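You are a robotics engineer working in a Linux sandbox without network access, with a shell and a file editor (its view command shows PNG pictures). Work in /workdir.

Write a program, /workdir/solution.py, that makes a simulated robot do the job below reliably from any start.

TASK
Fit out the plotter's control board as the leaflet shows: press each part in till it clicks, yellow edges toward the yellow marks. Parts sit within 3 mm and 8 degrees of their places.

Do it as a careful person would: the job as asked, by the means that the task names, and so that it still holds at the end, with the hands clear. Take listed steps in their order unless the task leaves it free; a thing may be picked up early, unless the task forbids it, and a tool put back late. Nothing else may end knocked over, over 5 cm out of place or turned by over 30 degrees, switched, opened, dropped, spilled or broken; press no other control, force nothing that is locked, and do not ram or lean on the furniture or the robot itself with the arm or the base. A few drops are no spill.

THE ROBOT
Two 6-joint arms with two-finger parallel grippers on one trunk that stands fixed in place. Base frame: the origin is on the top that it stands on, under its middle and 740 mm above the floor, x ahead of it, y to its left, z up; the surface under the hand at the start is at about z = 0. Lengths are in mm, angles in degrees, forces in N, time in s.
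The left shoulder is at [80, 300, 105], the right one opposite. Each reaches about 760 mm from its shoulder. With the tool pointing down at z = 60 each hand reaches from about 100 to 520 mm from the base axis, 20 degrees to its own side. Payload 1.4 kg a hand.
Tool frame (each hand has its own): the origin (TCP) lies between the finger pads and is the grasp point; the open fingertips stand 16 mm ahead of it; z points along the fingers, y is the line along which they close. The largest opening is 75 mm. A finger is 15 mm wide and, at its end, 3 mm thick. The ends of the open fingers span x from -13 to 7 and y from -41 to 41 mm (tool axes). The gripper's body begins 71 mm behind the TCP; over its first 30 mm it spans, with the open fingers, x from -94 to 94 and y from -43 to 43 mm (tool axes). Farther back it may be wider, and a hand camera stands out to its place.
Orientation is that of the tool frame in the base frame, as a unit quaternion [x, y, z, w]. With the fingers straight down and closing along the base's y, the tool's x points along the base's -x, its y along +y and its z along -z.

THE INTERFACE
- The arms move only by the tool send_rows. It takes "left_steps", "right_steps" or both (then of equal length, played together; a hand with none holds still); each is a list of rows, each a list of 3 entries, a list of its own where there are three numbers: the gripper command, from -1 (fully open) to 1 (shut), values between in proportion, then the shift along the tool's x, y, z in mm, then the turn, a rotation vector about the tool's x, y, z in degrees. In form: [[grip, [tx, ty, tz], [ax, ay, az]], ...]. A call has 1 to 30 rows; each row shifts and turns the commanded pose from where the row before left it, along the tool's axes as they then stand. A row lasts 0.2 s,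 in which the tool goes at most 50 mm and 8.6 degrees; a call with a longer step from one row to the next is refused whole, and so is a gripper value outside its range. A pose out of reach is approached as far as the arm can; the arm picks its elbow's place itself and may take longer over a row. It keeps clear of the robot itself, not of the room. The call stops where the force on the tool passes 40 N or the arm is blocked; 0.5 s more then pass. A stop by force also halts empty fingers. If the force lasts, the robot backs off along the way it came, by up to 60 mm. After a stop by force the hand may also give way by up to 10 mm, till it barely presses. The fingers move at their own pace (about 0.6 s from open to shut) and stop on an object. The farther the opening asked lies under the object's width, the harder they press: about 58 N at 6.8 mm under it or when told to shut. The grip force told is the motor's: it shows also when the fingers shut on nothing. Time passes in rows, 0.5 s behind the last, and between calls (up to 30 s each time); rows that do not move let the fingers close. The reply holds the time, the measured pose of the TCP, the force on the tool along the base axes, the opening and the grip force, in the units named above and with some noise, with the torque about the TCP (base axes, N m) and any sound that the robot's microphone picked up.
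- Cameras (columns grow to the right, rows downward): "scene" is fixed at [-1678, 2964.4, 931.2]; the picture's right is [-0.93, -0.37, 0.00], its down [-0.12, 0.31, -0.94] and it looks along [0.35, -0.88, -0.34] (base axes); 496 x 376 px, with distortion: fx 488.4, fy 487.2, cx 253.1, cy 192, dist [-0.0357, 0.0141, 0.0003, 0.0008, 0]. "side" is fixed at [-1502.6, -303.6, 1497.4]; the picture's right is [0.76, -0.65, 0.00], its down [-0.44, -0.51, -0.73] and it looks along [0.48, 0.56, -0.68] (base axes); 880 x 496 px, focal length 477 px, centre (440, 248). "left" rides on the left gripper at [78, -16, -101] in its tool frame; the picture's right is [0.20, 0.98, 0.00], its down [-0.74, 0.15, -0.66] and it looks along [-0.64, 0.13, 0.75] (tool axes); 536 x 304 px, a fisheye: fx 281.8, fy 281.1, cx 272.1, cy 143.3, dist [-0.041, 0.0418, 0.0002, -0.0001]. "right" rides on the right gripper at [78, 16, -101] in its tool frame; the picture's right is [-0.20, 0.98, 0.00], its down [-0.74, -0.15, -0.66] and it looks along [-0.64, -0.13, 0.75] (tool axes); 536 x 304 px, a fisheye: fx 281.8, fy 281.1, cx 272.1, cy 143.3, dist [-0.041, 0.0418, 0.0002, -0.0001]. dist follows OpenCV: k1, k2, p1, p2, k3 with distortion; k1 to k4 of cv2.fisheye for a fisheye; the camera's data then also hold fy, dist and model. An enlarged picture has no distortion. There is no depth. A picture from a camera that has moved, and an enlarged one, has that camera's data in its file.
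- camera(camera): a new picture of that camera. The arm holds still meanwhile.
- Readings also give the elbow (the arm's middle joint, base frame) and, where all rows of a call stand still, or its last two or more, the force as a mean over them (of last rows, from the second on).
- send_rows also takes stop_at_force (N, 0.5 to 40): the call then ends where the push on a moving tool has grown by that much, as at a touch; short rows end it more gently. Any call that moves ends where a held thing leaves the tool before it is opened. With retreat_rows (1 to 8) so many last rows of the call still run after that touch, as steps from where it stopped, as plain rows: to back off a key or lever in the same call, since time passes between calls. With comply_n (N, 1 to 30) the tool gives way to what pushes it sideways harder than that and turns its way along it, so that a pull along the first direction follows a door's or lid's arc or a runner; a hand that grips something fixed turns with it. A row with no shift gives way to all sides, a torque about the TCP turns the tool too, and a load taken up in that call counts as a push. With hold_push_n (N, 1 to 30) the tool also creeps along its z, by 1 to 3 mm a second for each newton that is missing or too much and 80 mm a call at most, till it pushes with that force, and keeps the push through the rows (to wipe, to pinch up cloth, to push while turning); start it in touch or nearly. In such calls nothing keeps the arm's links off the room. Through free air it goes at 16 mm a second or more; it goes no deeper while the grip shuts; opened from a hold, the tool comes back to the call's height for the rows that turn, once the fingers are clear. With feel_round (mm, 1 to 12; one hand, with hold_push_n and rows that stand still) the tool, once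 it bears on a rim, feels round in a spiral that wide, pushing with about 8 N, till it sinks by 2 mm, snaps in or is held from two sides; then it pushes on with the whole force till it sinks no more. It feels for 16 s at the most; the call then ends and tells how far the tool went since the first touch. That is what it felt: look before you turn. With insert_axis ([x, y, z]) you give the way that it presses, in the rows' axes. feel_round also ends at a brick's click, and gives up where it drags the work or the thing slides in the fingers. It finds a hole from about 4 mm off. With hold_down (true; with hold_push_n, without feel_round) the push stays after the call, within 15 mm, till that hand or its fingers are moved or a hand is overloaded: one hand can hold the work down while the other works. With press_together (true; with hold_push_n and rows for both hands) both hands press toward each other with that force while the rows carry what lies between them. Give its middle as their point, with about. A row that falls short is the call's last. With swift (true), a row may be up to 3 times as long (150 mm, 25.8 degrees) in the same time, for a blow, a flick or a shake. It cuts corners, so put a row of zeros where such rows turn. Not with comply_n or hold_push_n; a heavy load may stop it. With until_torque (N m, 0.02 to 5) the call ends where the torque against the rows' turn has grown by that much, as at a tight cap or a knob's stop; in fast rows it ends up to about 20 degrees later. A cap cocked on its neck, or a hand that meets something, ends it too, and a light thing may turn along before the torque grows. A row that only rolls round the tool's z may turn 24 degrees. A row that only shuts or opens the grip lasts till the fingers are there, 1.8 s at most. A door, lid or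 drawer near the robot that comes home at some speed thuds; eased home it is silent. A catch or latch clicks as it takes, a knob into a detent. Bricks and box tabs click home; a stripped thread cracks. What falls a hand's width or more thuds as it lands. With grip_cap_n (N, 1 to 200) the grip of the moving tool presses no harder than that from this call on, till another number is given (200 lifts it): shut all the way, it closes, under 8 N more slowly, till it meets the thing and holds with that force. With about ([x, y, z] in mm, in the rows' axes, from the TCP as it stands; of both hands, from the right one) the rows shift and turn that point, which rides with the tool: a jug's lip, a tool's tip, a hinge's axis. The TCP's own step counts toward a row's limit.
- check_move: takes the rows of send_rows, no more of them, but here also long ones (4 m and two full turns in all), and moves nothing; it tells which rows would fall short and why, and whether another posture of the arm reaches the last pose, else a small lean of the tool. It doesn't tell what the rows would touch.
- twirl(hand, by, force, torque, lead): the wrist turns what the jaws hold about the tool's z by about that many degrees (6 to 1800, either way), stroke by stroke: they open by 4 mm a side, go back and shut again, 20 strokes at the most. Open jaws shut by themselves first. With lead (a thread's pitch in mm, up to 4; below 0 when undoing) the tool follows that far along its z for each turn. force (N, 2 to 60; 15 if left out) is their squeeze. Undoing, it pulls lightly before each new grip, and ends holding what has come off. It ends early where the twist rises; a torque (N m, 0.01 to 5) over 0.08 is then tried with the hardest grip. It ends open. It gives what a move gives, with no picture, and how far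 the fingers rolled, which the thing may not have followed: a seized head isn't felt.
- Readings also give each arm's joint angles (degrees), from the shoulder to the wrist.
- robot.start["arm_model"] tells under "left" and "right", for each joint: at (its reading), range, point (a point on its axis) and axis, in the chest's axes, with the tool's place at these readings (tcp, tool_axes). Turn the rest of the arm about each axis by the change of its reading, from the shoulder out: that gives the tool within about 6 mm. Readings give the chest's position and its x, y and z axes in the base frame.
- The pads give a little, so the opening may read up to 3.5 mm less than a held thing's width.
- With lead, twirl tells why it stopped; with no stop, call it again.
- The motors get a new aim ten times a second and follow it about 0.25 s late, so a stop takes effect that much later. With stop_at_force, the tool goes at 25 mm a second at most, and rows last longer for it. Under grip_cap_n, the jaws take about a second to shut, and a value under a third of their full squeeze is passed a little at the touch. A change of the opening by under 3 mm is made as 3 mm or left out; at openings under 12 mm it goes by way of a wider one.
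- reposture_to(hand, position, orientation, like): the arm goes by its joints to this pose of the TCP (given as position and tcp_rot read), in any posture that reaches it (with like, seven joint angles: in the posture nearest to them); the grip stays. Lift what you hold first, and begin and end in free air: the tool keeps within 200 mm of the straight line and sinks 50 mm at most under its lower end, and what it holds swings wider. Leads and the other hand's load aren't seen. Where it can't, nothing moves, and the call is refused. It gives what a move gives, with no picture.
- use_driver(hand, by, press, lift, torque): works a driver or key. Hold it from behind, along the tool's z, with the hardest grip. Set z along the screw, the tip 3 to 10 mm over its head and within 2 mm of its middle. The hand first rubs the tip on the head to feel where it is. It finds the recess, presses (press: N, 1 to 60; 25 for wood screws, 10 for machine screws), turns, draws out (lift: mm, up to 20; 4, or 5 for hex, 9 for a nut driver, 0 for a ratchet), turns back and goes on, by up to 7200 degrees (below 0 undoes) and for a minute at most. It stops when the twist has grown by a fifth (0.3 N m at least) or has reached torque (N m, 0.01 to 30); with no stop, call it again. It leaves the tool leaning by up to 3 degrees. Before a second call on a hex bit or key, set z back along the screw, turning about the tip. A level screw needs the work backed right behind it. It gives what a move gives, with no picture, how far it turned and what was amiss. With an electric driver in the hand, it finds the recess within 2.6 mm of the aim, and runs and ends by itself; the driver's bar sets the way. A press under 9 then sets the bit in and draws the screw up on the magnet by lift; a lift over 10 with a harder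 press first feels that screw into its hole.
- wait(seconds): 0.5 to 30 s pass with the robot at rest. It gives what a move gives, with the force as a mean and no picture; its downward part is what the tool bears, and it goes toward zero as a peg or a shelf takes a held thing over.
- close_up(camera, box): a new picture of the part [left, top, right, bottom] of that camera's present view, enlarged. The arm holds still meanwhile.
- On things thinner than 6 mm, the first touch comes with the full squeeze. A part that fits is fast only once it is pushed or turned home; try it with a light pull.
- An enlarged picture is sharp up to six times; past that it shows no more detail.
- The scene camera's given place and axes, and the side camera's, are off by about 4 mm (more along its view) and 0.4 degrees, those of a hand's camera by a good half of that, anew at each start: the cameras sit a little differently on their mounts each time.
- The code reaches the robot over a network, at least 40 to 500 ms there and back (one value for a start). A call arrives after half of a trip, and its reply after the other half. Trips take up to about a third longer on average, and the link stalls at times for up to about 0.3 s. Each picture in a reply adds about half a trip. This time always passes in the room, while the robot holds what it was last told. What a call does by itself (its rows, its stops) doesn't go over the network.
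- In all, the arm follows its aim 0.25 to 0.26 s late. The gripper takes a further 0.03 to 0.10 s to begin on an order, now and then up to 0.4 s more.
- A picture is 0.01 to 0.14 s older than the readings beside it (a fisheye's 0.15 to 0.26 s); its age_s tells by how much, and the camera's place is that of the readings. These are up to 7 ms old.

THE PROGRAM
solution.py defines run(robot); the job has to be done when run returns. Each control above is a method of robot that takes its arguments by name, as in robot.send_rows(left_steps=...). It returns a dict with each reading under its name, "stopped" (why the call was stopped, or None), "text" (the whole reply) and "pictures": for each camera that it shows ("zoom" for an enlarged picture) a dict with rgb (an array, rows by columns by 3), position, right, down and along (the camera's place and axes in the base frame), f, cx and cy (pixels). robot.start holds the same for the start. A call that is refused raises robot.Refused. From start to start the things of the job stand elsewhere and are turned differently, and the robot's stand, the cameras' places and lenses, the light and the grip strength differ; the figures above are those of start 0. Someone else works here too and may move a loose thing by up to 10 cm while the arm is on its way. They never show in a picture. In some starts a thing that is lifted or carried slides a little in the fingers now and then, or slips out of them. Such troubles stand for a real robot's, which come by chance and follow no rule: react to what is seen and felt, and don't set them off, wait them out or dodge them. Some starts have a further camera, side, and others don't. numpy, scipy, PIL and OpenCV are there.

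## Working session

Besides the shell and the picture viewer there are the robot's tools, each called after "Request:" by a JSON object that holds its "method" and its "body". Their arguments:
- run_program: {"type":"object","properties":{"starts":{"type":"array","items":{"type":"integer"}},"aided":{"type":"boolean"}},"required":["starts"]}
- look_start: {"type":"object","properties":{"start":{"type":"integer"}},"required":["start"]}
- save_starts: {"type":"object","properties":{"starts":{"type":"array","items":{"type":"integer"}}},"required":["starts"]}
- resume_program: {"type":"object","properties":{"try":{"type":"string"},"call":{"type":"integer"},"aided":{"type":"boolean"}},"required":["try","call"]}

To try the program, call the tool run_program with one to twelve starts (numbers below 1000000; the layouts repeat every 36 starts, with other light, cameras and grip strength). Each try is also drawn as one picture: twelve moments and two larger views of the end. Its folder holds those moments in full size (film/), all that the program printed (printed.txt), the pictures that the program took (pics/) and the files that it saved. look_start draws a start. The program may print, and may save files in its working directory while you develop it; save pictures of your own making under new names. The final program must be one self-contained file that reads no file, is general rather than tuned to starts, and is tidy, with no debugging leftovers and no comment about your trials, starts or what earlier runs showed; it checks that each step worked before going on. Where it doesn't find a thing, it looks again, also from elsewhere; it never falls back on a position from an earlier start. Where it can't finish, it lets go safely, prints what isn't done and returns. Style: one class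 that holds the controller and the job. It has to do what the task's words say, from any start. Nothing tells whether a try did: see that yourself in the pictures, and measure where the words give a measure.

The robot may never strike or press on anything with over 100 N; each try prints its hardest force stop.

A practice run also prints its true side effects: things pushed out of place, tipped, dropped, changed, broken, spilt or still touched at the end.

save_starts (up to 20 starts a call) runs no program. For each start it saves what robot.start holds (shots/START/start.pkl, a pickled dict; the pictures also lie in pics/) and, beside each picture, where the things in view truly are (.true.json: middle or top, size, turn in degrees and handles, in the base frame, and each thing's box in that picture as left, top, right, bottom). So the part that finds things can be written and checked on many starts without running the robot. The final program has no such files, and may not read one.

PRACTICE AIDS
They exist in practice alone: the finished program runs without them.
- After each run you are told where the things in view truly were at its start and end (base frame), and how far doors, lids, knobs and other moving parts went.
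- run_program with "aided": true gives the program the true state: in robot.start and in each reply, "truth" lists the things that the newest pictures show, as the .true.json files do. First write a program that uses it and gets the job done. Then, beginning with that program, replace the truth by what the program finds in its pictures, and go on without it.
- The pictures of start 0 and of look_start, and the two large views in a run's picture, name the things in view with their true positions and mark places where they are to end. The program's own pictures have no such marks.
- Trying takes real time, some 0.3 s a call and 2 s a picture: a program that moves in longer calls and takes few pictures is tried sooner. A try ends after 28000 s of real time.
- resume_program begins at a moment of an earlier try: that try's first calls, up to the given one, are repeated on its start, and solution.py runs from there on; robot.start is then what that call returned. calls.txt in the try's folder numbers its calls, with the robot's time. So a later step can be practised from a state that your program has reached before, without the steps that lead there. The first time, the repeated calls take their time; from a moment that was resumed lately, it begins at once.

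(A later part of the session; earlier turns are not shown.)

```bash
cd /workdir; cat src/a_geom.py src/h_grasp.py
```

```text
"""Fits the loose parts into the plotter's control board with two arms and their hand cameras.

Lengths are in mm and angles in degrees. Poses are 4 x 4 matrices.
"""
import heapq
import itertools
from collections import Counter
from contextlib import suppress
from functools import lru_cache, partial
from types import SimpleNamespace as Record

import cv2
import numpy as np
from scipy.optimize import least_squares
from scipy.spatial import ConvexHull
from scipy.spatial.transform import Rotation

# ---------------------------------------------------------------- poses

X, Y, Z = np.eye(3)


def norm(v):
    return np.linalg.norm(v, axis=-1)


def unit(v):
    return v / (norm(v)[..., None] + 1e-12)


def pose(rotation=np.eye(3), position=(0, 0, 0)):
    rotation, position = np.asarray(rotation, float), np.asarray(position, float)
    T = np.zeros(np.broadcast_shapes(rotation.shape[:-2], position.shape[:-1]) + (4, 4))
    T[..., :3, :3], T[..., :3, 3], T[..., 3, 3] = rotation, position, 1
    return T


def shift(*position):
    return pose(position=position[0] if len(position) == 1 else position)


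def turn(axis, angle):
    """Rotation about coordinate axis 0, 1 or 2."""
    a = np.radians(angle)
    i, j = (axis + 1) % 3, (axis + 2) % 3
    T = np.zeros(np.shape(a) + (4, 4))
    T[..., axis, axis] = T[..., 3, 3] = 1
    T[..., i, i] = T[..., j, j] = np.cos(a)
    T[..., j, i], T[..., i, j] = np.sin(a), -np.sin(a)
    return T


def spin(vector):
    return pose(Rotation.from_rotvec(vector, degrees=True).as_matrix())


def twist(T):
    return Rotation.from_matrix(T[..., :3, :3]).as_rotvec(degrees=True)


def inv(T):
    R = np.swapaxes(T[..., :3, :3], -1, -2)
    return pose(R, -(R @ T[..., :3, 3:])[..., 0])


def carry(T, points):
    """Points of a frame, seen from the frame that it stands in."""
    if np.ndim(points) == 1:
        return T[..., :3, :3] @ points + T[..., :3, 3]
    return points @ np.swapaxes(T[..., :3, :3], -1, -2) + T[..., None, :3, 3]


def nudge(T, step, about):
    """T shifted by step[:3] and turned by step[3:] about one of its own points."""
    centre = carry(T, about)
    return shift(centre + step[:3]) @ spin(step[3:]) @ shift(-centre) @ T


def difference(T, U, about=np.zeros(3)):
    """The step that nudges U to T."""
    return np.concatenate([carry(T, about) - carry(U, about), twist(T @ inv(U))], -1)


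def facing(direction):
    """A rotation whose z axis lies along direction."""
    z = unit(np.asarray(direction, float))
    x = unit(np.cross(Y if abs(z[1]) < .99 else X, z))
    return pose(np.array([x, np.cross(z, x), z]).T)


def directions(count):
    k = np.arange(count) + .5
    z, a = 1 - 2 * k / count, k * np.pi * (3 - 5 ** .5)
    return np.c_[np.sqrt(1 - z * z) * np.cos(a), np.sqrt(1 - z * z) * np.sin(a), z]


def grid(*axes):
    return np.stack(np.meshgrid(*axes, indexing='ij'), -1).reshape(-1, len(axes))


# ---------------------------------------------------------------- convex solids

FACES = 12


def solid(corners):
    """The outward planes of the convex hull of some corners."""
    planes = np.unique(ConvexHull(corners).equations.round(5), axis=0)
    return np.resize(planes, (FACES, 4))


def cuboid(low, high):
    return np.resize(np.r_[np.c_[np.eye(3), -np.array(high)], np.c_[-np.eye(3), low]], (FACES, 4))


def placed(T, solids):
    return solids @ inv(T)


def gap(points, solids):
    """Distance of each point from the nearest solid; never too large, and negative inside."""
    flat = np.reshape(points, (-1, 3)).astype('f4')
    nearest = np.full(len(flat), 999, 'f4')
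    for planes in np.asarray(solids, 'f4'):
        np.minimum(nearest, (planes[:, :3] @ flat.T + planes[:, 3:]).max(0), out=nearest)
    return nearest.reshape(np.shape(points)[:-1])


def hidden(eye, points, solids, margin=0.):
    """Which points have a solid between them and the eye."""
    behind = np.zeros(len(points), bool)
    for planes in solids:
        start, rate = planes[:, :3] @ eye + planes[:, 3] - margin, planes[:, :3] @ (points - eye).T + 1e-9
        t = -start[:, None] / rate
        enter, leave = np.where(rate < 0, t, 0).max(0), np.where(rate > 0, t, 1).min(0)
        behind |= np.maximum(enter, 0) < np.minimum(leave, 1)
    return behind


# ---------------------------------------------------------------- the robot

SIDE = {'left': 1, 'right': -1}
OTHER = {'left': 'right', 'right': 'left'}
LOW = np.array([-148., -88, 26, -88, 2, -118])
HIGH = np.array([173., 118, 175, 88, 178, 118])
STIFFNESS = np.array([24.4, 24.4, 24.4, 3.05, 3.05, 3.05])
FLANGE = pose([[0, 0, 1], [0, 1, 0], [-1, 0, 0]], (166.3, 0, -44))
OPEN = 75.
TIP = 15.6


def arm_model(hand, errors=np.zeros(14)):
    """An arm with given errors: its joints' offsets, the give of three joints under load, and its base's shift and tilt."""
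    return Record(hand=hand, side=SIDE[hand], errors=errors,
                  base=shift(errors[9:12] + (60, 300 * SIDE[hand], 105)) @ spin([*errors[12:], 0]))


def misreading(arm, joints):
    """How far the joints truly stand from their readings."""
    lean, fore, pitch = np.moveaxis(np.radians(np.cumsum(joints[..., 1:4], -1) - (0, 107, 90)), -1, 0)
    loads = np.cumsum([1.3 * np.cos(pitch), 4.3 * np.cos(fore), 7.1 * np.sin(lean)], 0)[::-1]
    return arm.errors[:6] + np.moveaxis(loads, 0, -1) * arm.errors[6:9] @ np.eye(6)[1:4]


def links(arm, joints):
    """Frames of the upper arm, forearm, wrist and tool."""
    s, q = arm.side, np.moveaxis(joints + misreading(arm, joints), -1, 0)
    upper = arm.base @ turn(2, -s * q[0]) @ shift(20, 0, 0) @ turn(1, q[1])
    fore = upper @ shift(0, 0, 264) @ turn(1, q[2] - 90)
    wrist = fore @ shift(245, 0, 60) @ turn(1, q[3])
    tool = wrist @ shift(74, 0, 0) @ turn(2, s * (q[4] - 90)) @ turn(0, -s * q[5]) @ FLANGE
    return upper, fore, wrist, tool


def forward(arm, joints):
    return links(arm, joints)[3]


def backward(arm, T):
    """Joint readings for tool poses; NaN where the arm is too short."""
    s, flange = arm.side, inv(arm.base) @ T @ inv(FLANGE)
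    x, y, z = np.moveaxis(flange[..., :3, 3], -1, 0)
    heading = np.degrees(np.arctan2(y, x))
    M = turn(2, -heading) @ flange
    yaw = np.degrees(np.arcsin(np.clip(M[..., 1, 0], -1, 1)))
    pitch = np.arctan2(-M[..., 2, 0], M[..., 0, 0])
    pitch += 2 * np.pi * (pitch < -1.75)
    roll = np.degrees(np.arctan2(-M[..., 1, 2], M[..., 1, 1]))
    r, z = np.hypot(x, y) - 20 - 74 * np.cos(pitch), z + 74 * np.sin(pitch)
    cosine = (264 ** 2 + r * r + z * z - 245 ** 2 - 60 ** 2) / (2 * 264 * np.hypot(r, z))
    lean = np.arctan2(r, z) - np.arccos(np.where(np.abs(cosine) > 1, np.nan, cosine))
    fore = np.arctan2(264 * np.cos(lean) - z, r - 264 * np.sin(lean)) + np.arctan2(60, 245)
    lean, fore, pitch = np.degrees([lean, fore, pitch])
    true = np.stack([-s * heading, lean, fore - lean + 90, pitch - fore, 90 + s * yaw, -s * roll], -1)
    return true - misreading(arm, true - misreading(arm, true - arm.errors[:6]))


def slack(arm, joints):
    """How far the joints are from their limits; negative out of reach."""
    error = misreading(arm, joints)
    return np.nan_to_num(np.minimum(joints + np.minimum(error, 0) - LOW, HIGH - joints - np.maximum(error, 0)).min(-1), nan=-99)


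def jacobian(arm, joints):
    """For each joint, how the fingertips shift with one degree of it."""
    tips = carry(forward(arm, joints[..., None, :] + .01 * np.eye(7, 6)), 10 * Z)
    return (tips[..., :6, :] - tips[..., 6:, :]) / .01


def strength(arm, joints, direction=Z):
    """How hard the fingertips can push along a line before the soft joints give too far."""
    rates = jacobian(arm, joints)
    give = rates @ direction / STIFFNESS
    return np.minimum(np.minimum(13.5 / np.abs(give).max(-1), 120 / norm((give[..., None] * rates).sum(-2))), 35)


def paced(arm, start, goal, speed):
    """Rows along a straight line of joint angles, none longer than speed."""
    tools = forward(arm, np.linspace(start, goal, 21))
    steps = inv(tools[:-1]) @ tools[1:]
    count = int(20 * max(norm(steps[:, :3, 3]).max() / speed, norm(twist(steps)).max() / 8)) + 1
    return np.linspace(start, goal, count + 1)[1:]


FINGER = [(15.6, -5, 2.9), (-12, -27.5, 7.8), (-31, -52, 15.8), (-56, -96, 27), (-66, -96, 27)]


def finger_corners(width, sections):
    """Corners of a finger between sections given as z, rear x and thickness."""
    return np.array([(x, width / 2 + y, z) for z, rear, thick in sections for x in (6.8, rear) for y in (0, thick)])


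@lru_cache(None)
def gripper_solids(hand, width):
    fingers = [solid(finger_corners(width, FINGER[k:k + 2]) * (1, s, 1)) for k in range(4) for s in (1, -1)]
    y = -18 * SIDE[hand]
    body = [cuboid((-96, -43, -92), (13, 43, -64)), cuboid((-96, -31, -170), (-13, 31, -92)),
            cuboid((-13, y - 12, -132), (80, y + 12, -110)), cuboid((72, y - 20, -138), (112, y + 20, -96))]
    return np.array(fingers + body)


@lru_cache(None)
def finger_points(width):
    """Points on both fingers, closest together at their ends."""
    z = np.r_[TIP:4:-2, 4:-16:-4, -16:-67:-10]
    rear, thick = (np.interp(-z, [-f[0] for f in FINGER], [f[k] for f in FINGER]) for k in (1, 2))
    points = np.array([(x, width / 2 + y, z[i]) for i in range(len(z))
                       for x in np.linspace(6.8, rear[i], 6) for y in (0, thick[i])])
    return np.r_[points, points * (1, -1, 1)]


@lru_cache(None)
def body_points(hand):
    y = -18 * SIDE[hand]
    return np.r_[grid(np.linspace(-96, 13, 5), (-43, 0, 43), (-64, -92)), grid((-96, -13), (-31, 31), (-115, -150)),
                 grid((20, 50), (y,), (-120,)), grid((72, 112), (y - 20, y + 20), (-96, -138))]


# The balls (middle and radius) that the robot keeps apart, for its left side: in the hand, and in the body and upper arm.
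HAND_BALLS = np.array([(-5, 38, 0, 14), (-5, -38, 0, 14), (-10, 38, -54, 25), (-10, -38, -54, 25), (-43, 0, -72, 65),
                       (-82, 0, -147, 38), (85, -20, -112, 20)])
BODY_BALLS = np.array([(52, 300, 48, 53), (70, 300, 140, 43), (60, 372, 32, 46), (60, 230, 32, 49), (-16, 0, 15, 70), (-20, 0, 100, 43)])
ARM_BALLS = np.array([(0, 0, 5, 52), (0, 0, 75, 42), (0, 0, 140, 42), (0, 0, 210, 42)])


def own_room(joints):
    """How far a hand is from the robot's own body, and its wrist from the shoulder's axis."""
    arm = arm_model('left')
    upper, _, wrist, tool = links(arm, joints)
    middles = carry(tool, HAND_BALLS[:, :3])[..., None, :]
    gaps = [(norm(middles - carry(T, balls[:, :3])[..., None, :, :]) - balls[:, 3] - HAND_BALLS[:, 3:]).min((-1, -2))
            for T, balls in ((np.eye(4), BODY_BALLS), (upper, ARM_BALLS))]
    return np.min([*gaps, norm(carry(inv(arm.base) @ wrist, 74 * X)[..., :2]) - 50], 0)


def arm_points(arm, joints):
    """Points along the middle of the arm's links."""
    upper, fore, wrist, tool = links(arm, joints)
    along = np.linspace(0, 1, 6)[:, None]
    return np.concatenate([carry(upper, along * (0, 0, 264)), carry(fore, along * (205, 0, 0) + (40, 0, 60)),
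                           carry(wrist, along[::5] * (74, 0, 0)), carry(tool, np.array([(-44., 0, -125)]))], -2)
# ---------------------------------------------------------------- ways to hold a part

def grasps_along(shape, axis):
    """For grasps that close along an axis, yields the tool's pose, the width held, a cost for how loosely it is held,
    and how far the fingertips reach over what they touch."""
    across = [axis - 2, axis - 1]
    low, high = shape.low[:, across], shape.high[:, across]
    cells = grid(*(np.arange(a + .4, b, 1.) for a, b in zip(low.min(0), high.max(0))))
    covers = ((cells[:, None] > low) & (cells[:, None] < high)).all(2)
    cells, covers = cells[covers.any(1)], covers[covers.any(1)]
    sturdy = covers & ((shape.high - shape.low).min(1) > 1) & (shape.material[:-1] != M.pins)
    tops, bottoms = (np.array([np.where(blocks, end, -99).max(1) for blocks in (covers, sturdy)], 'f4')
                     for end in (shape.high[:, axis], -shape.low[:, axis]))
    for sign, angle in itertools.product((1, -1), np.radians(np.arange(0, 360, 15))):
        y, z = sign * np.eye(3)[axis], np.array([np.cos(angle), np.sin(angle)]) @ np.eye(3)[across]
        R = np.array([np.cross(y, z), y, z]).T
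        flat, centre = (cells @ R[across][:, ::2]).astype('f4'), shape.centre @ R
        depths = np.arange(flat[:, 1].min() - TIP + 3.2, flat[:, 1].max() - 8)
        places = grid(centre[0] + np.arange(-15, 14, 3.), depths).astype('f4')
        px, pz = np.moveaxis(flat - places[:, None], -1, 0)
        inset = np.minimum(np.minimum(6.8 - px, TIP - pz), (px + 5 + .8 * (TIP - pz)) * .78)
        top, bottom = (np.where(inset > -1.3, ends[0], -99).max(1) for ends in (tops, bottoms))
        touch = (inset > 1) & (pz > -6) & (tops[1] > top[:, None] - .8) & (bottoms[1] > bottom[:, None] - .8)
        area = touch.sum(1) + 1e-6
        middle = touch @ cells / area[:, None]
        radius = np.sqrt(np.abs(touch @ (cells ** 2).sum(1) / area - (middle ** 2).sum(1))) * np.minimum(area / 40, 1) ** .3
        cost = (4 * np.maximum(4.4 - radius, 0) ** 2 + .02 * norm(middle - shape.centre[across]) ** 2
                + .12 * ((touch * px).sum(1) / area) ** 2 + 60 / area)
        overlap = np.where(touch, TIP + .5 - pz, 0).max(1)
        for width in np.unique(top + bottom):
            costs = np.where(top + bottom == width, cost, np.inf).reshape(-1, len(depths))
            shallower = np.minimum.accumulate(np.c_[np.full(len(costs), 26), costs[:, :-1]], 1)
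            for k in np.flatnonzero(costs < shallower - 1):
                yield pose(R, np.eye(3)[axis] * (top[k] - bottom[k]) / 2 + R[:, ::2] @ places[k]), float(width), cost[k], overlap[k]


@lru_cache(None)
def grasps(kind):
    """The ways to hold a part, in its own frame."""
    rows = [row for axis in range(1 if kind == 'knob' else 3) for row in grasps_along(part_shape(kind), axis)]
    if kind == 'knob':
        rows = [(turn(2, angle) @ tool, width, cost + tool[1, 3] ** 2, overlap)
                for tool, width, cost, overlap in rows if abs(tool[1, 3] + 9 * tool[1, 2]) < 2 for angle in range(0, 180, 30)]
    return Record(**dict(zip(('tool', 'width', 'cost', 'overlap'), map(np.array, zip(*rows)))))


def some(ways, index):
    return Record(**{name: values[index] for name, values in vars(ways).items()})


def cheapest(ways, cost, count, random, variety=2.):
    """A varied choice of the grasps with the least cost, which is added to their own."""
    total = ways.cost + cost
    index = np.argsort(total + variety * random.gumbel(size=len(total)))[:min(count, np.isfinite(total).sum())]
    return some(Record(**{**vars(ways), 'cost': total}), index)


def one_way(tool, width):
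    return Record(tool=tool[None], width=np.array([width]), cost=np.zeros(1))


def hand_points(hand, tools, widths):
    """Points on the fingers and the gripper's body for several poses and openings."""
    points = np.r_[finger_points(0), body_points(hand)]
    sides = np.r_[np.repeat([.5, -.5], len(finger_points(0)) // 2), np.zeros(len(body_points(hand)))]
    return carry(tools, points + np.multiply.outer(widths, sides)[..., None] * Y)


def reserve(hand):
    """How much farther off than its fingertips each of the hand's points is to keep."""
    return np.clip(.1 * (4 - hand_points(hand, np.eye(4), 0)[:, 2]), 0, 8)


def near(solids, point, distance):
    return solids[(solids @ np.r_[point, 1]).max(1) < distance]


def room(hand, tools, widths, solids):
    """The least gap between the hand and the solids or the bench top."""
    points, extra = hand_points(hand, tools, widths), reserve(hand)
    tips, middle = extra < 2.1, tools[:, :3, 3].mean(0)
    spread = norm(tools[:, :3, 3] - middle).max()
    gaps = np.concatenate([gap(points[:, which], near(solids, middle, spread + distance)) for which, distance in ((tips, 55), (~tips, 190))], 1)
    return np.minimum((gaps - np.r_[extra[tips], extra[~tips]]).min(1), (points[..., 2] - extra + 1.5).min(1))


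def screened(shape, hand, ways, eye):
    """For each grasp, the share of the part that the hand's fingers hide from an eye."""
    corners = shape.centre + .9 * grid(*zip(shape.low.min(0) - shape.centre, shape.high.max(0) - shape.centre))
    points = carry(inv(ways.tool), (corners + np.multiply.outer((3, 8, 16, 30, 50), unit(eye - corners))).reshape(-1, 3))
    points[..., 1] = np.abs(points[..., 1]) - ways.width[:, None] / 2
    return (gap(points, gripper_solids(hand, 0)[:8:2]) < 0).reshape(len(points), 5, 8).any(1).mean(1)


def passing(shape, giver, giving, taking):
    """For each grasp of the giver and each of the other hand, the cost of passing a part between them."""
    taker, cost = OTHER[giver], np.full((len(giving.width), len(taking.width)), np.inf)
    points, extra = hand_points(giver, giving.tool, giving.width + 4).astype('f4'), 1.5 * reserve(giver)
    tips = extra < 3.1
    for k, (tool, width) in enumerate(zip(taking.tool, taking.width)):
        solids = placed(tool, gripper_solids(taker, round(width) + 2))
        solids = np.r_[solids, placed(tool, gripper_solids(taker, round(width) + 10)[:8])]
        index = np.nonzero(giving.tool[:, :3, 2] @ tool[:3, 2] < .3)[0]
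        space = (gap(points[index][:, tips], solids[[0, 1, 2, 3, 12, 13, 14, 15]]) - extra[tips]).min(1)
        index, space = index[space > 1], space[space > 1]
        space = np.minimum(space, (gap(points[index][:, ~tips], solids) - extra[~tips]).min(1))
        index, space = index[space > 1], space[space > 1]
        unseen = screened(shape, giver, some(giving, index), carry(tool, np.array([78., 0, -130])))
        cost[index, k] = (14 / space + 4 * (1 + giving.tool[index, :3, 2] @ tool[:3, 2]) + 60 * np.maximum(unseen - .25, 0)
                          + 2 * max(7.5 - taking.overlap[k], 0) ** 2)
    return cost
```

```bash
cd /workdir; cat src/p_stuck.py src/i_jam.py; cat dev/harness.py
```

```text
    # ------------------------------------------------------------ parts that are stuck

    def jammed(self, part):
        """Whether a loose part stands with its prongs through the board."""
        T = inv(self.board) @ part.T
        return T[2, 2] > .9 and T[2, 3] < -3 and way_out(part.kind, T) > -1 and part.kind != 'knob'

    def sight_jam(self, hand, part):
        """Finds a jammed part anew. Returns the board's place as this hand finds it, and the part's place on it."""
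        T = inv(self.board) @ part.T
        view, board = self.sight_socket(hand, T)
        found = rated(part.shape, self.on_board(view, board, part), board @ T, 2.5, 4)
        part.sure = found.good
        if not found.good:
            raise Setback('the part is not where it was')
        sight, depth = carry(found.T, part.shape.centre) - view.eye[:3, 3], carry(inv(board) @ found.T, prongs(part.kind))[:, 2].min()
        T = inv(board) @ shift(sight * (-.8 - depth) / sight[2]) @ found.T
        part.T = self.board @ T
        return board, shift(*T[:2, 3], 0) @ turn(2, twist(T)[2])

    def stroke_grip(self, stroke):
        """The hand, its pose in the board's frame and its opening for a stroke; None where neither hand has room."""
        near_end, far_end = (stroke.brace + 7.5, stroke.back - 7.5) if stroke.brace < stroke.back else (stroke.back - 2.5, stroke.brace + 2.5)
        tools = stroke.line @ shift(0, (near_end + far_end) / 2, TIP + .8) @ turn(2, np.array([0, 180])) @ turn(0, 180) @ shift(1.5 * X)
        width, options = max(far_end - near_end, 0), []
        for hand in SIDE:
            joints = backward(self.arm[hand], np.array([shift(0, 0, rise) @ self.board @ tools for rise in (0, HOVER)]))
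            reach, space = slack(self.arm[hand], joints).min(0), room(hand, self.board @ tools, np.full(2, width), self.things())
            options += [(60 / reach[k] - 15 * min(space[k], 1) + self.effort(hand, joints[1, k]), hand, tools[k], width)
                        for k in np.nonzero((reach > 2) & (space > -2.5))[0]]
        return min(options, key=lambda option: option[0])[1:] if options else None

    def ease(self, part):
        """Slides a jammed part a little toward the board's edge. It yields only slowly, to the fingers' steady force."""
        board, T = self.sight_jam(self.face(middle(part)), part)
        plans = first_strokes(part.kind, T, np.r_[board_shape().solids, placed(inv(self.board), self.lying(part))])
        plans = [*itertools.islice(((stroke, grip) for stroke in plans if (grip := self.stroke_grip(stroke))), 1 + 2 * self.setbacks)]
        if not plans:
            raise Setback(f'the {part.kind} is jammed in the board')
        stroke, (hand, tool, width) = plans[-1]
        way, length = np.sign(stroke.back - stroke.brace), STROKE + 4 * (way_out(part.kind, stroke.end) < 3)
        self.park(OTHER[hand])
        self.set_width(hand, width)
        self.travel(hand, backward(self.arm[hand], shift(0, 0, HOVER) @ board @ tool))
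        self.glide(hand, shift(0, 0, 24) @ board @ tool)
        tool = self.sight_socket(hand, T)[1] @ tool
        self.glide(hand, shift(0, 0, 20) @ tool, 8, .5)
        self.glide(hand, tool, 4, .5)
        self.bear(hand, self.joints(hand), -(12 if way > 0 else 4) * Z, 3)
        aim = np.clip(width + way * (length + 14), 0, OPEN)
        self.set_width(hand, aim)
        self.wait(2)
        gaps = [self.width(hand)]
        while abs(gaps[-1] - gaps[0]) < length and abs(gaps[-1] - aim) > 2 and not (len(gaps) > 4 and abs(gaps[-1] - gaps[-5]) < .3):
            self.wait(30)
            gaps.append(self.width(hand))
        self.anchor(hand)
        self.set_width(hand, max(gaps[-1] - 6 * way, 0))
        part.T, part.sure = shift(abs(gaps[-1] - gaps[0]) * (self.board @ stroke.line)[:3, 1]) @ part.T, abs(gaps[-1] - aim) > 2
        self.lift(hand, HOVER)
        if abs(gaps[-1] - gaps[0]) < 1.5:
            raise Setback(f'the {part.kind} does not yield')
        self.setbacks = 0

    def holder_of(self, part):
        """The pose of the holder that an upright part has its prongs in, if any."""
        if part.T[2, 2] > .9 and 3 < part.T[2, 3] < 15.5 and part.kind != 'knob':
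            return next((T for T in self.holders.values() if (np.abs(carry(inv(T), middle(part))[:2]) < (100, 72)).all()), None)

    def unnest(self, part):
        """Where a part that was just grasped has its prongs in a holder, draws it out while the other hand holds that down."""
        hand, other, joints, holder = part.hand, OTHER[part.hand], self.joints(part.hand), self.holder_of(part)
        if holder is None:
            return
        self.set_width(other, 0)
        spots = self.random.uniform((-80, -52, 5), (80, 52, 5), (6000, 3))
        k, tools, postures = self.pokes(other, carry(holder, spots), 55, self.things())
        apart = (spots[k] - carry(inv(holder), middle(part)))[:, :2]
        lever = (((88, 60) - spots[k, :2] * np.sign(apart)) / np.abs(apart)).min(1)
        pushes = np.minimum(strength(self.arm[other], postures), 28)
        pulls = np.minimum(pushes * lever / (1 + lever), .7 * strength(self.arm[hand], joints)).clip(8, 18)
        best, height = np.argmax(pushes * lever / (1 + lever)), self.tool(hand)[2, 3]
        self.descend(other, tools[best], 1.5)
        self.bear(other, self.joints(other), -pushes[best] * Z, 3)
        for count in range(1, 130):
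            force = min(4 * count, pulls[best])
            if force > 4 * count - 4:
                self.bear(hand, joints, force * Z, 4)
            else:
                self.wait(30)
            free = self.tool(hand)[2, 3] - height > 5 + .3 * force
            if free:
                break
        self.bear(hand, self.joints(hand) if free else joints, np.zeros(3))
        self.bear(other, postures[best], np.zeros(3))
        self.lift(other, HOVER)
        self.park(other)
        if not free:
            raise Setback(f'the {part.kind} is jammed in its holder')
# ---------------------------------------------------------------- parts whose prongs are jammed through the board

HALF_BOARD = np.array([112.5, 75])
STROKE = 5


def prongs(kind):
    """The corners of what a part plugs in with, at the height of its shoulder."""
    row = KINDS[kind]
    return np.concatenate([grid(span(x, w - .8), span(y, d - .8), (row.shoulder,)) for x, y, w, d in row.slots or [(0, 0, *row.size)]])


def way_out(kind, T):
    """How far a part at T in the board's frame has to slide till its prongs are clear of the board."""
    corners = carry(T, prongs(kind))[..., :2]
    return np.minimum(HALF_BOARD - corners.min(-2), HALF_BOARD + corners.max(-2)).min(-1)


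def contour(shape):
    """Points round a shape as seen from above."""
    low, high = shape.low.min(0), shape.high.max(0)
    xs, ys = (np.linspace(low[k], high[k], int(high[k] - low[k])) for k in (0, 1))
    return np.r_[grid(xs, ys[[0, -1]], (0,)), grid(xs[[0, -1]], ys, (0,))]


def gap_map(solids, height):
    """A quick look-up of the gap from the solids, for points at one height in the board's frame."""
    image = gap(grid(np.arange(-160, 161.), np.arange(-130, 131.), (height,)), solids).reshape(321, 261)
    return lambda points: sample(image, points[..., 1::-1].reshape(-1, points.shape[-2], 2) + (130, 160)).reshape(points.shape[:-1])


def strokes(kind, T, obstacles, sockets):
    """The ways to slide a jammed part a little with one finger while the other bears on a socket: their frames
    with y along the push, the places of the socket's wall and the part's back along that, and the part's new poses."""
    rim, corners = contour(part_shape(kind)), prongs(kind)[:, :2]
    angles, asides = grid(np.arange(0, 360, 7.5), (0, -4.5, 4.5)).T
    lines = shift(*T[:2, 3], 0) @ turn(2, angles) @ shift(np.outer(asides, X))
    points = carry(inv(lines) @ T, rim)
    back, front = (s * np.where(np.abs(points[..., 0]) < 8, s * points[..., 1], 0).min(1) for s in (1, -1))
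    places = np.arange(-80., 80)
    strip = carry(lines @ shift(np.outer(back, Y)), grid((-8, -5, -2, 2, 5, 8), places, (0,)))
    blocked, firm = ((look_up(strip) < .2).reshape(len(lines), 6, -1) for look_up in (obstacles, sockets))
    clear = ~np.lib.stride_tricks.sliding_window_view(blocked.any(1), 7, 1).any(2)
    places = places[3:-7]
    wall = blocked.any(1)[:, 3:-7] & clear[:, 4:] & firm[:, 2:4].any(1)[:, :-10] & clear[:, places.searchsorted(-4), None]
    wall &= (places < -12) & (places > STROKE - 78) | (places > (front - back + STROKE)[:, None]) & (places < 68)
    good = wall.any(1)
    lines, back, brace = lines[good], back[good], (back + .5 + places[np.where(wall, np.abs(places), 99).argmin(1)])[good]
    moved = inv(lines) @ T
    for _ in range(STROKE):
        points = carry(moved, rim)
        depth = np.where(np.abs(points[..., 0]) < 6.5, points[..., 1], 99)
        contact = np.exp((depth.min(1, keepdims=True) - depth) / .3)
        lever = (contact * points[..., 0]).sum(1) / contact.sum(1) - moved[:, 0, 3]
        angle = np.degrees(lever / max((corners ** 2).sum(1).mean(), 100))
        moved = shift(moved[:, :3, 3] + Y) @ turn(2, angle) @ pose(moved[:, :3, :3])
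    return lines, brace, back, np.abs(asides[good]) / 4, lines @ moved


def first_strokes(kind, T, solids):
    """Yields strokes that begin a short way to the board's edge, the best first."""
    board, rim = board_shape(), contour(part_shape(kind))
    tall = (board.high[:, 2] > 7) & (board.low[:, 2] == 0) & (board.axis < 0)
    sockets = gap_map([*map(cuboid, board.low[tall], board.high[tall])], 3)
    obstacles, count = gap_map(solids, 2.4), itertools.count()
    queue, known = [(0, 0, next(count), T, None)], set()
    while queue and len(known) < 4000:
        _, cost, _, T, first = heapq.heappop(queue)
        if first and way_out(kind, T) < 0:
            yield first
            queue = [entry for entry in queue if entry[4] is not first]
            heapq.heapify(queue)
            known = set()
            continue
        key = (*np.round(T[:2, 3] / 2.5), round(twist(T)[2] % 180 / 15))
        if key not in known:
            known.add(key)
            lines, brace, back, risk, poses = strokes(kind, T, obstacles, sockets)
            if len(poses):
                space, left = obstacles(carry(poses, rim)).min(1), way_out(kind, poses)
                for k in np.nonzero(space > min(-1.5, obstacles(carry(T, rim)).min() - .2))[0]:
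                    total = cost + STROKE + min(left[k], 0) + max(2 - space[k], 0) ** 2.5 + risk[k]
                    heapq.heappush(queue, (total + 2 * max(left[k], 0), total, next(count), poses[k],
                                           first or Record(line=lines[k], brace=brace[k], back=back[k], end=poses[k])))
import os,sys,pickle,time,json,traceback
os.environ['OMP_NUM_THREADS']='1'
from main import *
import main
cv2.setNumThreads(1)
np.set_printoptions(suppress=True,precision=1,linewidth=200)
NAMES={'controller module':'controller','display module':'display','stepper driver module':'stepper','purple fuse':'fuse','relay':'relay','motor plug':'motor plug','power plug':'power plug','menu knob':'knob'}
class Tap:
    def __init__(s,robot,dev): s.robot=robot; s.dev=dev; s.start=robot.start; s.Refused=robot.Refused; s.calls=0; s.f=open('moves.pkl','wb')
    def __getattr__(s,name):
        def call(**k):
            s.calls+=1
            try: r=getattr(s.robot,name)(**k)
            except s.Refused as e: s.dev.log('  REFUSED',name,str(e)[:150]); raise
            for t in r.get('truth') or []: s.dev.see(t)
            s.dev.last_truth=r.get('truth') or s.dev.last_truth
            if name=='check_move':
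                if 'would meet' in r['text']: s.dev.log('  check:',r['text'][:150])
            elif name not in('camera','close_up'):
                pickle.dump((s.calls,name,k,{a:b for a,b in r.items() if a not in('pictures',)},{h:c.copy() for h,c in s.dev.command.items()}),s.f); s.f.flush()
                odd=[l for l in r['text'].split('\n') if not l.startswith(('time','left_','right_','chest','stops so far','left joints allow','right joints allow'))]
                if odd: s.dev.log('  >>',' | '.join(odd)[:200].replace('; the commanded pose is now the measured one',''))
            return r
        return call
def bare(v):
    return v and Record(**{**vars(v),'cache':{}})
def up(T): return T[2,:3]
_scored=main.scored; LAST=[]
def scored_(shape,view,found):
    r=_scored(shape,view,found); LAST.append(r); del LAST[:-60]; return r
main.scored=scored_
_refine=main.refine; RLAST=[]
def refine_(*a,**k):
    r=_refine(*a,**k); RLAST.append(r); del RLAST[:-5]; return r
main.refine=refine_
def sc(r): return 'fit %.2f col %.2f yel %.0f sh %.2f n%d'%(r.fit,r.colour,r.yellow,r.share,r.count)
class TimeUp(Exception): pass
class GiveUp(Exception): pass
class Dev(Fitter):
    def see(s,t):
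        s.known=[u for u in s.known if not(u['name']==t['name'] and norm(np.subtract(u['centre'],t['centre']))<4)]+[t]
    n=0; tag=''; last_truth=[]; stop_at=None
    def __init__(s,robot,state=None):
        s.logf=open('log.txt','w'); s.t0=time.time(); s.truth={}; s.fitsf=open('fits.pkl','wb')
        now=robot.start
        tap=Tap(robot,s)
        if state: tap.start=pickle.load(open(os.path.dirname(state)+'/start.pkl','rb'))
        s.known=list(tap.start.get('truth') or []); super().__init__(tap)
        pickle.dump({k:v for k,v in tap.start.items()},open('start.pkl','wb'))
        if state:
            s.load(state); tap.calls=s.calls_
            if 'left_position' in now: s.readings=now
    def log(s,*a):
        print(f"[{s.readings['time']:.0f} c{s.robot.calls} v{s.n-1}]",*a,file=s.logf,flush=True)
    def picture(s,hand,target=None,radius=0.):
        v=super().picture(hand,target,radius); v.n=s.n; v.tag=s.tag; v.target=target; v.mount=s.mount[hand].copy(); v.call=s.robot.calls; v.truth=s.last_truth
        w=bare(v); w.rgb=cv2.imencode('.jpg',v.rgb,[1,97])[1]; w.blockers=v.blockers
        pickle.dump(w,open(f'view{s.n:03d}.pkl','wb')); s.n+=1
        return v
    def fitted(s,kind,T,**k): pickle.dump((s.n-1,kind,T.copy(),k),s.fitsf); s.fitsf.flush()
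    def near_truth(s,kind,c,fresh=False):
        t=[t for t in (s.last_truth if fresh else s.known) if NAMES.get(t['name'])==kind]
        if not t: return '-'
        t=min(t,key=lambda t:norm(t['centre']-c)); return f"d{(c-t['centre']).round().astype(int)} tilt {t.get('tilt')} yaw {t.get('yaw')}"
    def pp(s,p): return f"{p.kind} {middle(p).round().astype(int)} up{up(p.T)} low {lowest(p.shape,p.T):.1f} y{p.yellow:.1f} | {s.near_truth(p.kind,middle(p))}"
    def calibrate(s):
        s.tag='calib'; super().calibrate(); s.log('calibrated',s.board[:2,3],len(s.sightings)); s.save('calib.pkl')
    def overlook(s,w):
        s.tag='over'; v=super().overlook(w); s.log('overlook',v.hand,v.eye[:3,3].round()); return v
    def examine(s,point,kinds,earlier):
        s.tag='exam'; p,e=super().examine(point,kinds,earlier)
        if p: s.fitted(p.kind,p.T)
        s.log('examine',point.round(),kinds,'best %.2f'%max(r.score for r in LAST[-8*len(kinds):]),s.pp(p) if p else 'NONE '+s.near_truth(kinds[0],point)); return p,e
    def study(s,p):
        s.tag='study'; super().study(p); s.fitted(p.kind,p.T); s.log('  study','ok' if p.sure else 'FAILED',s.pp(p))
    def search(s,*a,**k):
        s.log('search',a); super().search(*a,**k); s.log('searched; missing',dict(s.missing()),'holders',list(s.holders))
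    def track(s,hand,p,*a):
        s.tag='track'; T=p.T
        try: super().track(hand,p,*a)
        finally: s.fitted(p.kind,LAST[-1].T,prior=T); s.log('    track',sc(LAST[-1]),difference(p.T,T,p.shape.centre))
    def inspect(s,hand,p,*a):
        s.tag='inspect'; T=p.held
        try: return super().inspect(hand,p,*a)
        finally: s.fitted(p.kind,LAST[-1].T,held=p.held); s.log('    inspect',sc(LAST[-1]),difference(p.held,T,p.shape.centre),'y%.1f'%p.yellow)
    def take(s,hand,p,way):
        s.log('  take',hand,s.pp(p),'w %.1f cost %.0f'%(way.width,way.cost),'down %.2f'%(p.T@way.tool)[2,2]); super().take(hand,p,way)
    def clasp(s,hand,p,way):
        e=difference(s.tool(hand),p.T@way.tool)
        s.shut=[]
        try: super().clasp(hand,p,way)
        finally: s.log('    clasp w %.1f/%.1f'%(s.shut[0] if s.shut else -1,way.width),'now %.1f'%s.width(hand),'ov %.1f'%way.overlap,'err',(p.T@way.tool)[:3,:3].T@e[:3],'sag',s.sag[hand])
    shut=[]
    def set_width(s,hand,w,**k):
        super().set_width(hand,w,**k); s.shut=s.shut+[s.width(hand)]
    def hand_over(s,p,way,j):
        s.log('  hand_over',p.hand,'w %.1f cost %.0f'%(way.width,way.cost),'angle %.0f'%np.degrees(np.arccos(inv(p.held)[:3,2]@way.tool[:3,2])),j.round()); super().hand_over(p,way,j)
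    def set_aside(s,p): s.log('  set_aside',p.kind); super().set_aside(p)
    def sight_socket(s,hand,seat):
        s.tag='seat'; v,B=super().sight_socket(hand,seat); s.fitted('board',B); s.pair=(getattr(s,'pair',[])+[(v,B,RLAST[-1].fit)])[-2:]; return v,B
    def sight_fit(s,p,seat,hands,doubt=1):
        held=p.held; s.pair=[]
        try: g=super().sight_fit(p,seat,hands,doubt)
        finally:
            if s.pair:
                (v0,B0,f0),(v1,B1,f1)=s.pair[0],s.pair[-1]
                pickle.dump((v0.n,p.kind,p.T.copy(),{}),s.fitsf); s.fitted(p.kind,B1@inv(B0)@p.T)
        e=inv(g)@p.T
        s.log('    fit b %.2f %.2f p %.2f'%(f0,f1,max(r.fit for r in RLAST[-1:])),'rel',e[:3,3],twist(e),'held',difference(p.held,held,p.shape.centre)[:3],'F',s.readings[p.hand+'_force']); return g
    def watch(s,p,T):
        r=super().watch(p,T); c=carry(T,p.shape.centre); e=s.eye(OTHER[p.hand])[:3,3]-c; o=unit(carry(T@inv(p.held),s.mount[p.hand][:3,3])-c)
        s.log('    watch',len(r),'d %.0f el %.2f own el %.2f cos %.2f'%(norm(e),unit(e)[2],o[2],unit(e)@o)); return r
    def wait(s,t):
        super().wait(t); s.log('      wait',[(s.width(h),round(s.tool(h)[2,3],1),s.readings[h+'_force'][2]) for h in SIDE])
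        if time.time()-s.t0>s.limit: raise TimeUp
    def sight_jam(s,h,p):
        s.tag='jam'
        try: B,T=super().sight_jam(h,p)
        finally: s.fitted(p.kind,LAST[-1].T)
        s.log('  jam',p.kind,T[:2,3],'%.0f out %.1f'%(twist(T)[2],way_out(p.kind,T)),sc(LAST[-1]),s.near_truth(p.kind,middle(p),True)); return B,T
    def stroke_grip(s,k):
        r=super().stroke_grip(k); s.log('    stroke',k.line[:2,1],'brace %.1f back %.1f'%(k.brace,k.back),r and (r[0],round(r[2],1))); return r
    def shove(s,p): s.log('  shove',s.pp(p)); super().shove(p)
    def pokes(s,h,*a): r=super().pokes(h,*a); s.log('    pokes',h,len(r[0])); return r
    def confirm(s,p,*a):
        try: super().confirm(p,*a)
        finally: s.fitted(p.kind,LAST[-1].T); s.log('  confirm',p.step,s.clicked,sc(LAST[-1]),s.near_truth(p.kind,middle(p),True))
    def bear(s,hand,j,force,*a,**k):
        r=super().bear(hand,j,force,*a,**k)
        if norm(force)>7: s.log('    bear',force,difference(s.tool(hand),forward(s.arm[hand],j))[:3],s.readings[hand+'_force'])
        return r
    def insert(s,p,step,seat):
        T=s.board@seat@inv(p.held); s.log('  insert',p.hand,p.kind,'down %.2f str %.0f'%(T[2,2],strength(s.arm[p.hand],backward(s.arm[p.hand],T)))); super().insert(p,step,seat)
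    limit=1e9; patience=99
    def advance(s,step):
        if time.time()-s.t0>s.limit: raise TimeUp
        if s.setbacks>s.patience: raise GiveUp
        s.save(f'state{s.robot.calls:04d}.pkl'); s.log('STEP',step,STEPS[step][0],'cpu %.0f real %.0f'%(time.process_time(),time.time()-s.t0))
        try: super().advance(step)
        except (Setback,ValueError,s.robot.Refused) as e: s.log('  SETBACK',repr(e)[:110],[f.name for f in traceback.extract_tb(e.__traceback__) if 'main' in f.filename][1:]); raise
    def recover(s):
        try: super().recover()
        except (Setback,ValueError,s.robot.Refused) as e: s.log('  SETBACK in recover',repr(e)[:110],[f.name for f in traceback.extract_tb(e.__traceback__) if 'main' in f.filename]); raise
    def save(s,name):
        s.calls_=s.robot.calls
        d={k:v for k,v in vars(s).items() if k not in('robot','logf','fitsf','t0','pair')}
        d['readings']={k:v for k,v in s.readings.items() if k!='pictures'}
        d['parts']=[Record(**{**vars(p),'shape':None,'view':bare(p.view) if not p.sure else None}) for p in s.parts]; d['overviews']=[bare(v) for v in s.overviews]
        pickle.dump(d,open(name,'wb'))
    def load(s,name):
        if name in SIDE: return Fitter.load(s,name)
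        vars(s).update(pickle.load(open(name,'rb')))
        for p in s.parts: vars(p).update({**vars(new_part(p.kind,p.T)),**vars(p),'shape':part_shape(p.kind)})
def surveyed(robot,cls=Dev):
    f=cls(robot); index=json.load(open('/workdir/dev/states/index.json')); fl=float(robot.start['pictures']['scene']['position'][0])
    f.number=next(k for k,v in index.items() if v==fl)
    keep={k:getattr(f,k) for k in('readings','command','unsure','grip','n')}
    f.load(f'/workdir/dev/states/{f.number}.pkl'); vars(f).update(keep)
    for h in SIDE: f.park(h)
    return f
def fresh(limit=2000,patience=5):
    def body(f):
        f.calibrate(); f.search(); f.save('survey.pkl'); steps(f,limit=limit,patience=patience)
    return guarded(body,Dev)
def guarded(body,make=surveyed):
    def run(robot):
        f=make(robot)
        try: body(f)
        except TimeUp: f.log('TIME UP')
        except Exception: f.log('EXC',traceback.format_exc()[-900:])
        f.log('END cpu %.0f real %.0f'%(time.process_time(),time.time()-f.t0))
    return run
def steps(f,which=range(12),limit=2400,patience=5):
    f.limit,f.patience=limit,patience
    for step in which:
        try: f.accomplish(step)
        except GiveUp:
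            f.log('GAVE UP',step); f.finish()
            f.parts=[p for p in f.parts if not(p.step is None and f.jammed(p))]
    f.finish(); f.log('DONE',sorted(p.step for p in f.parts if p.step is not None))
```

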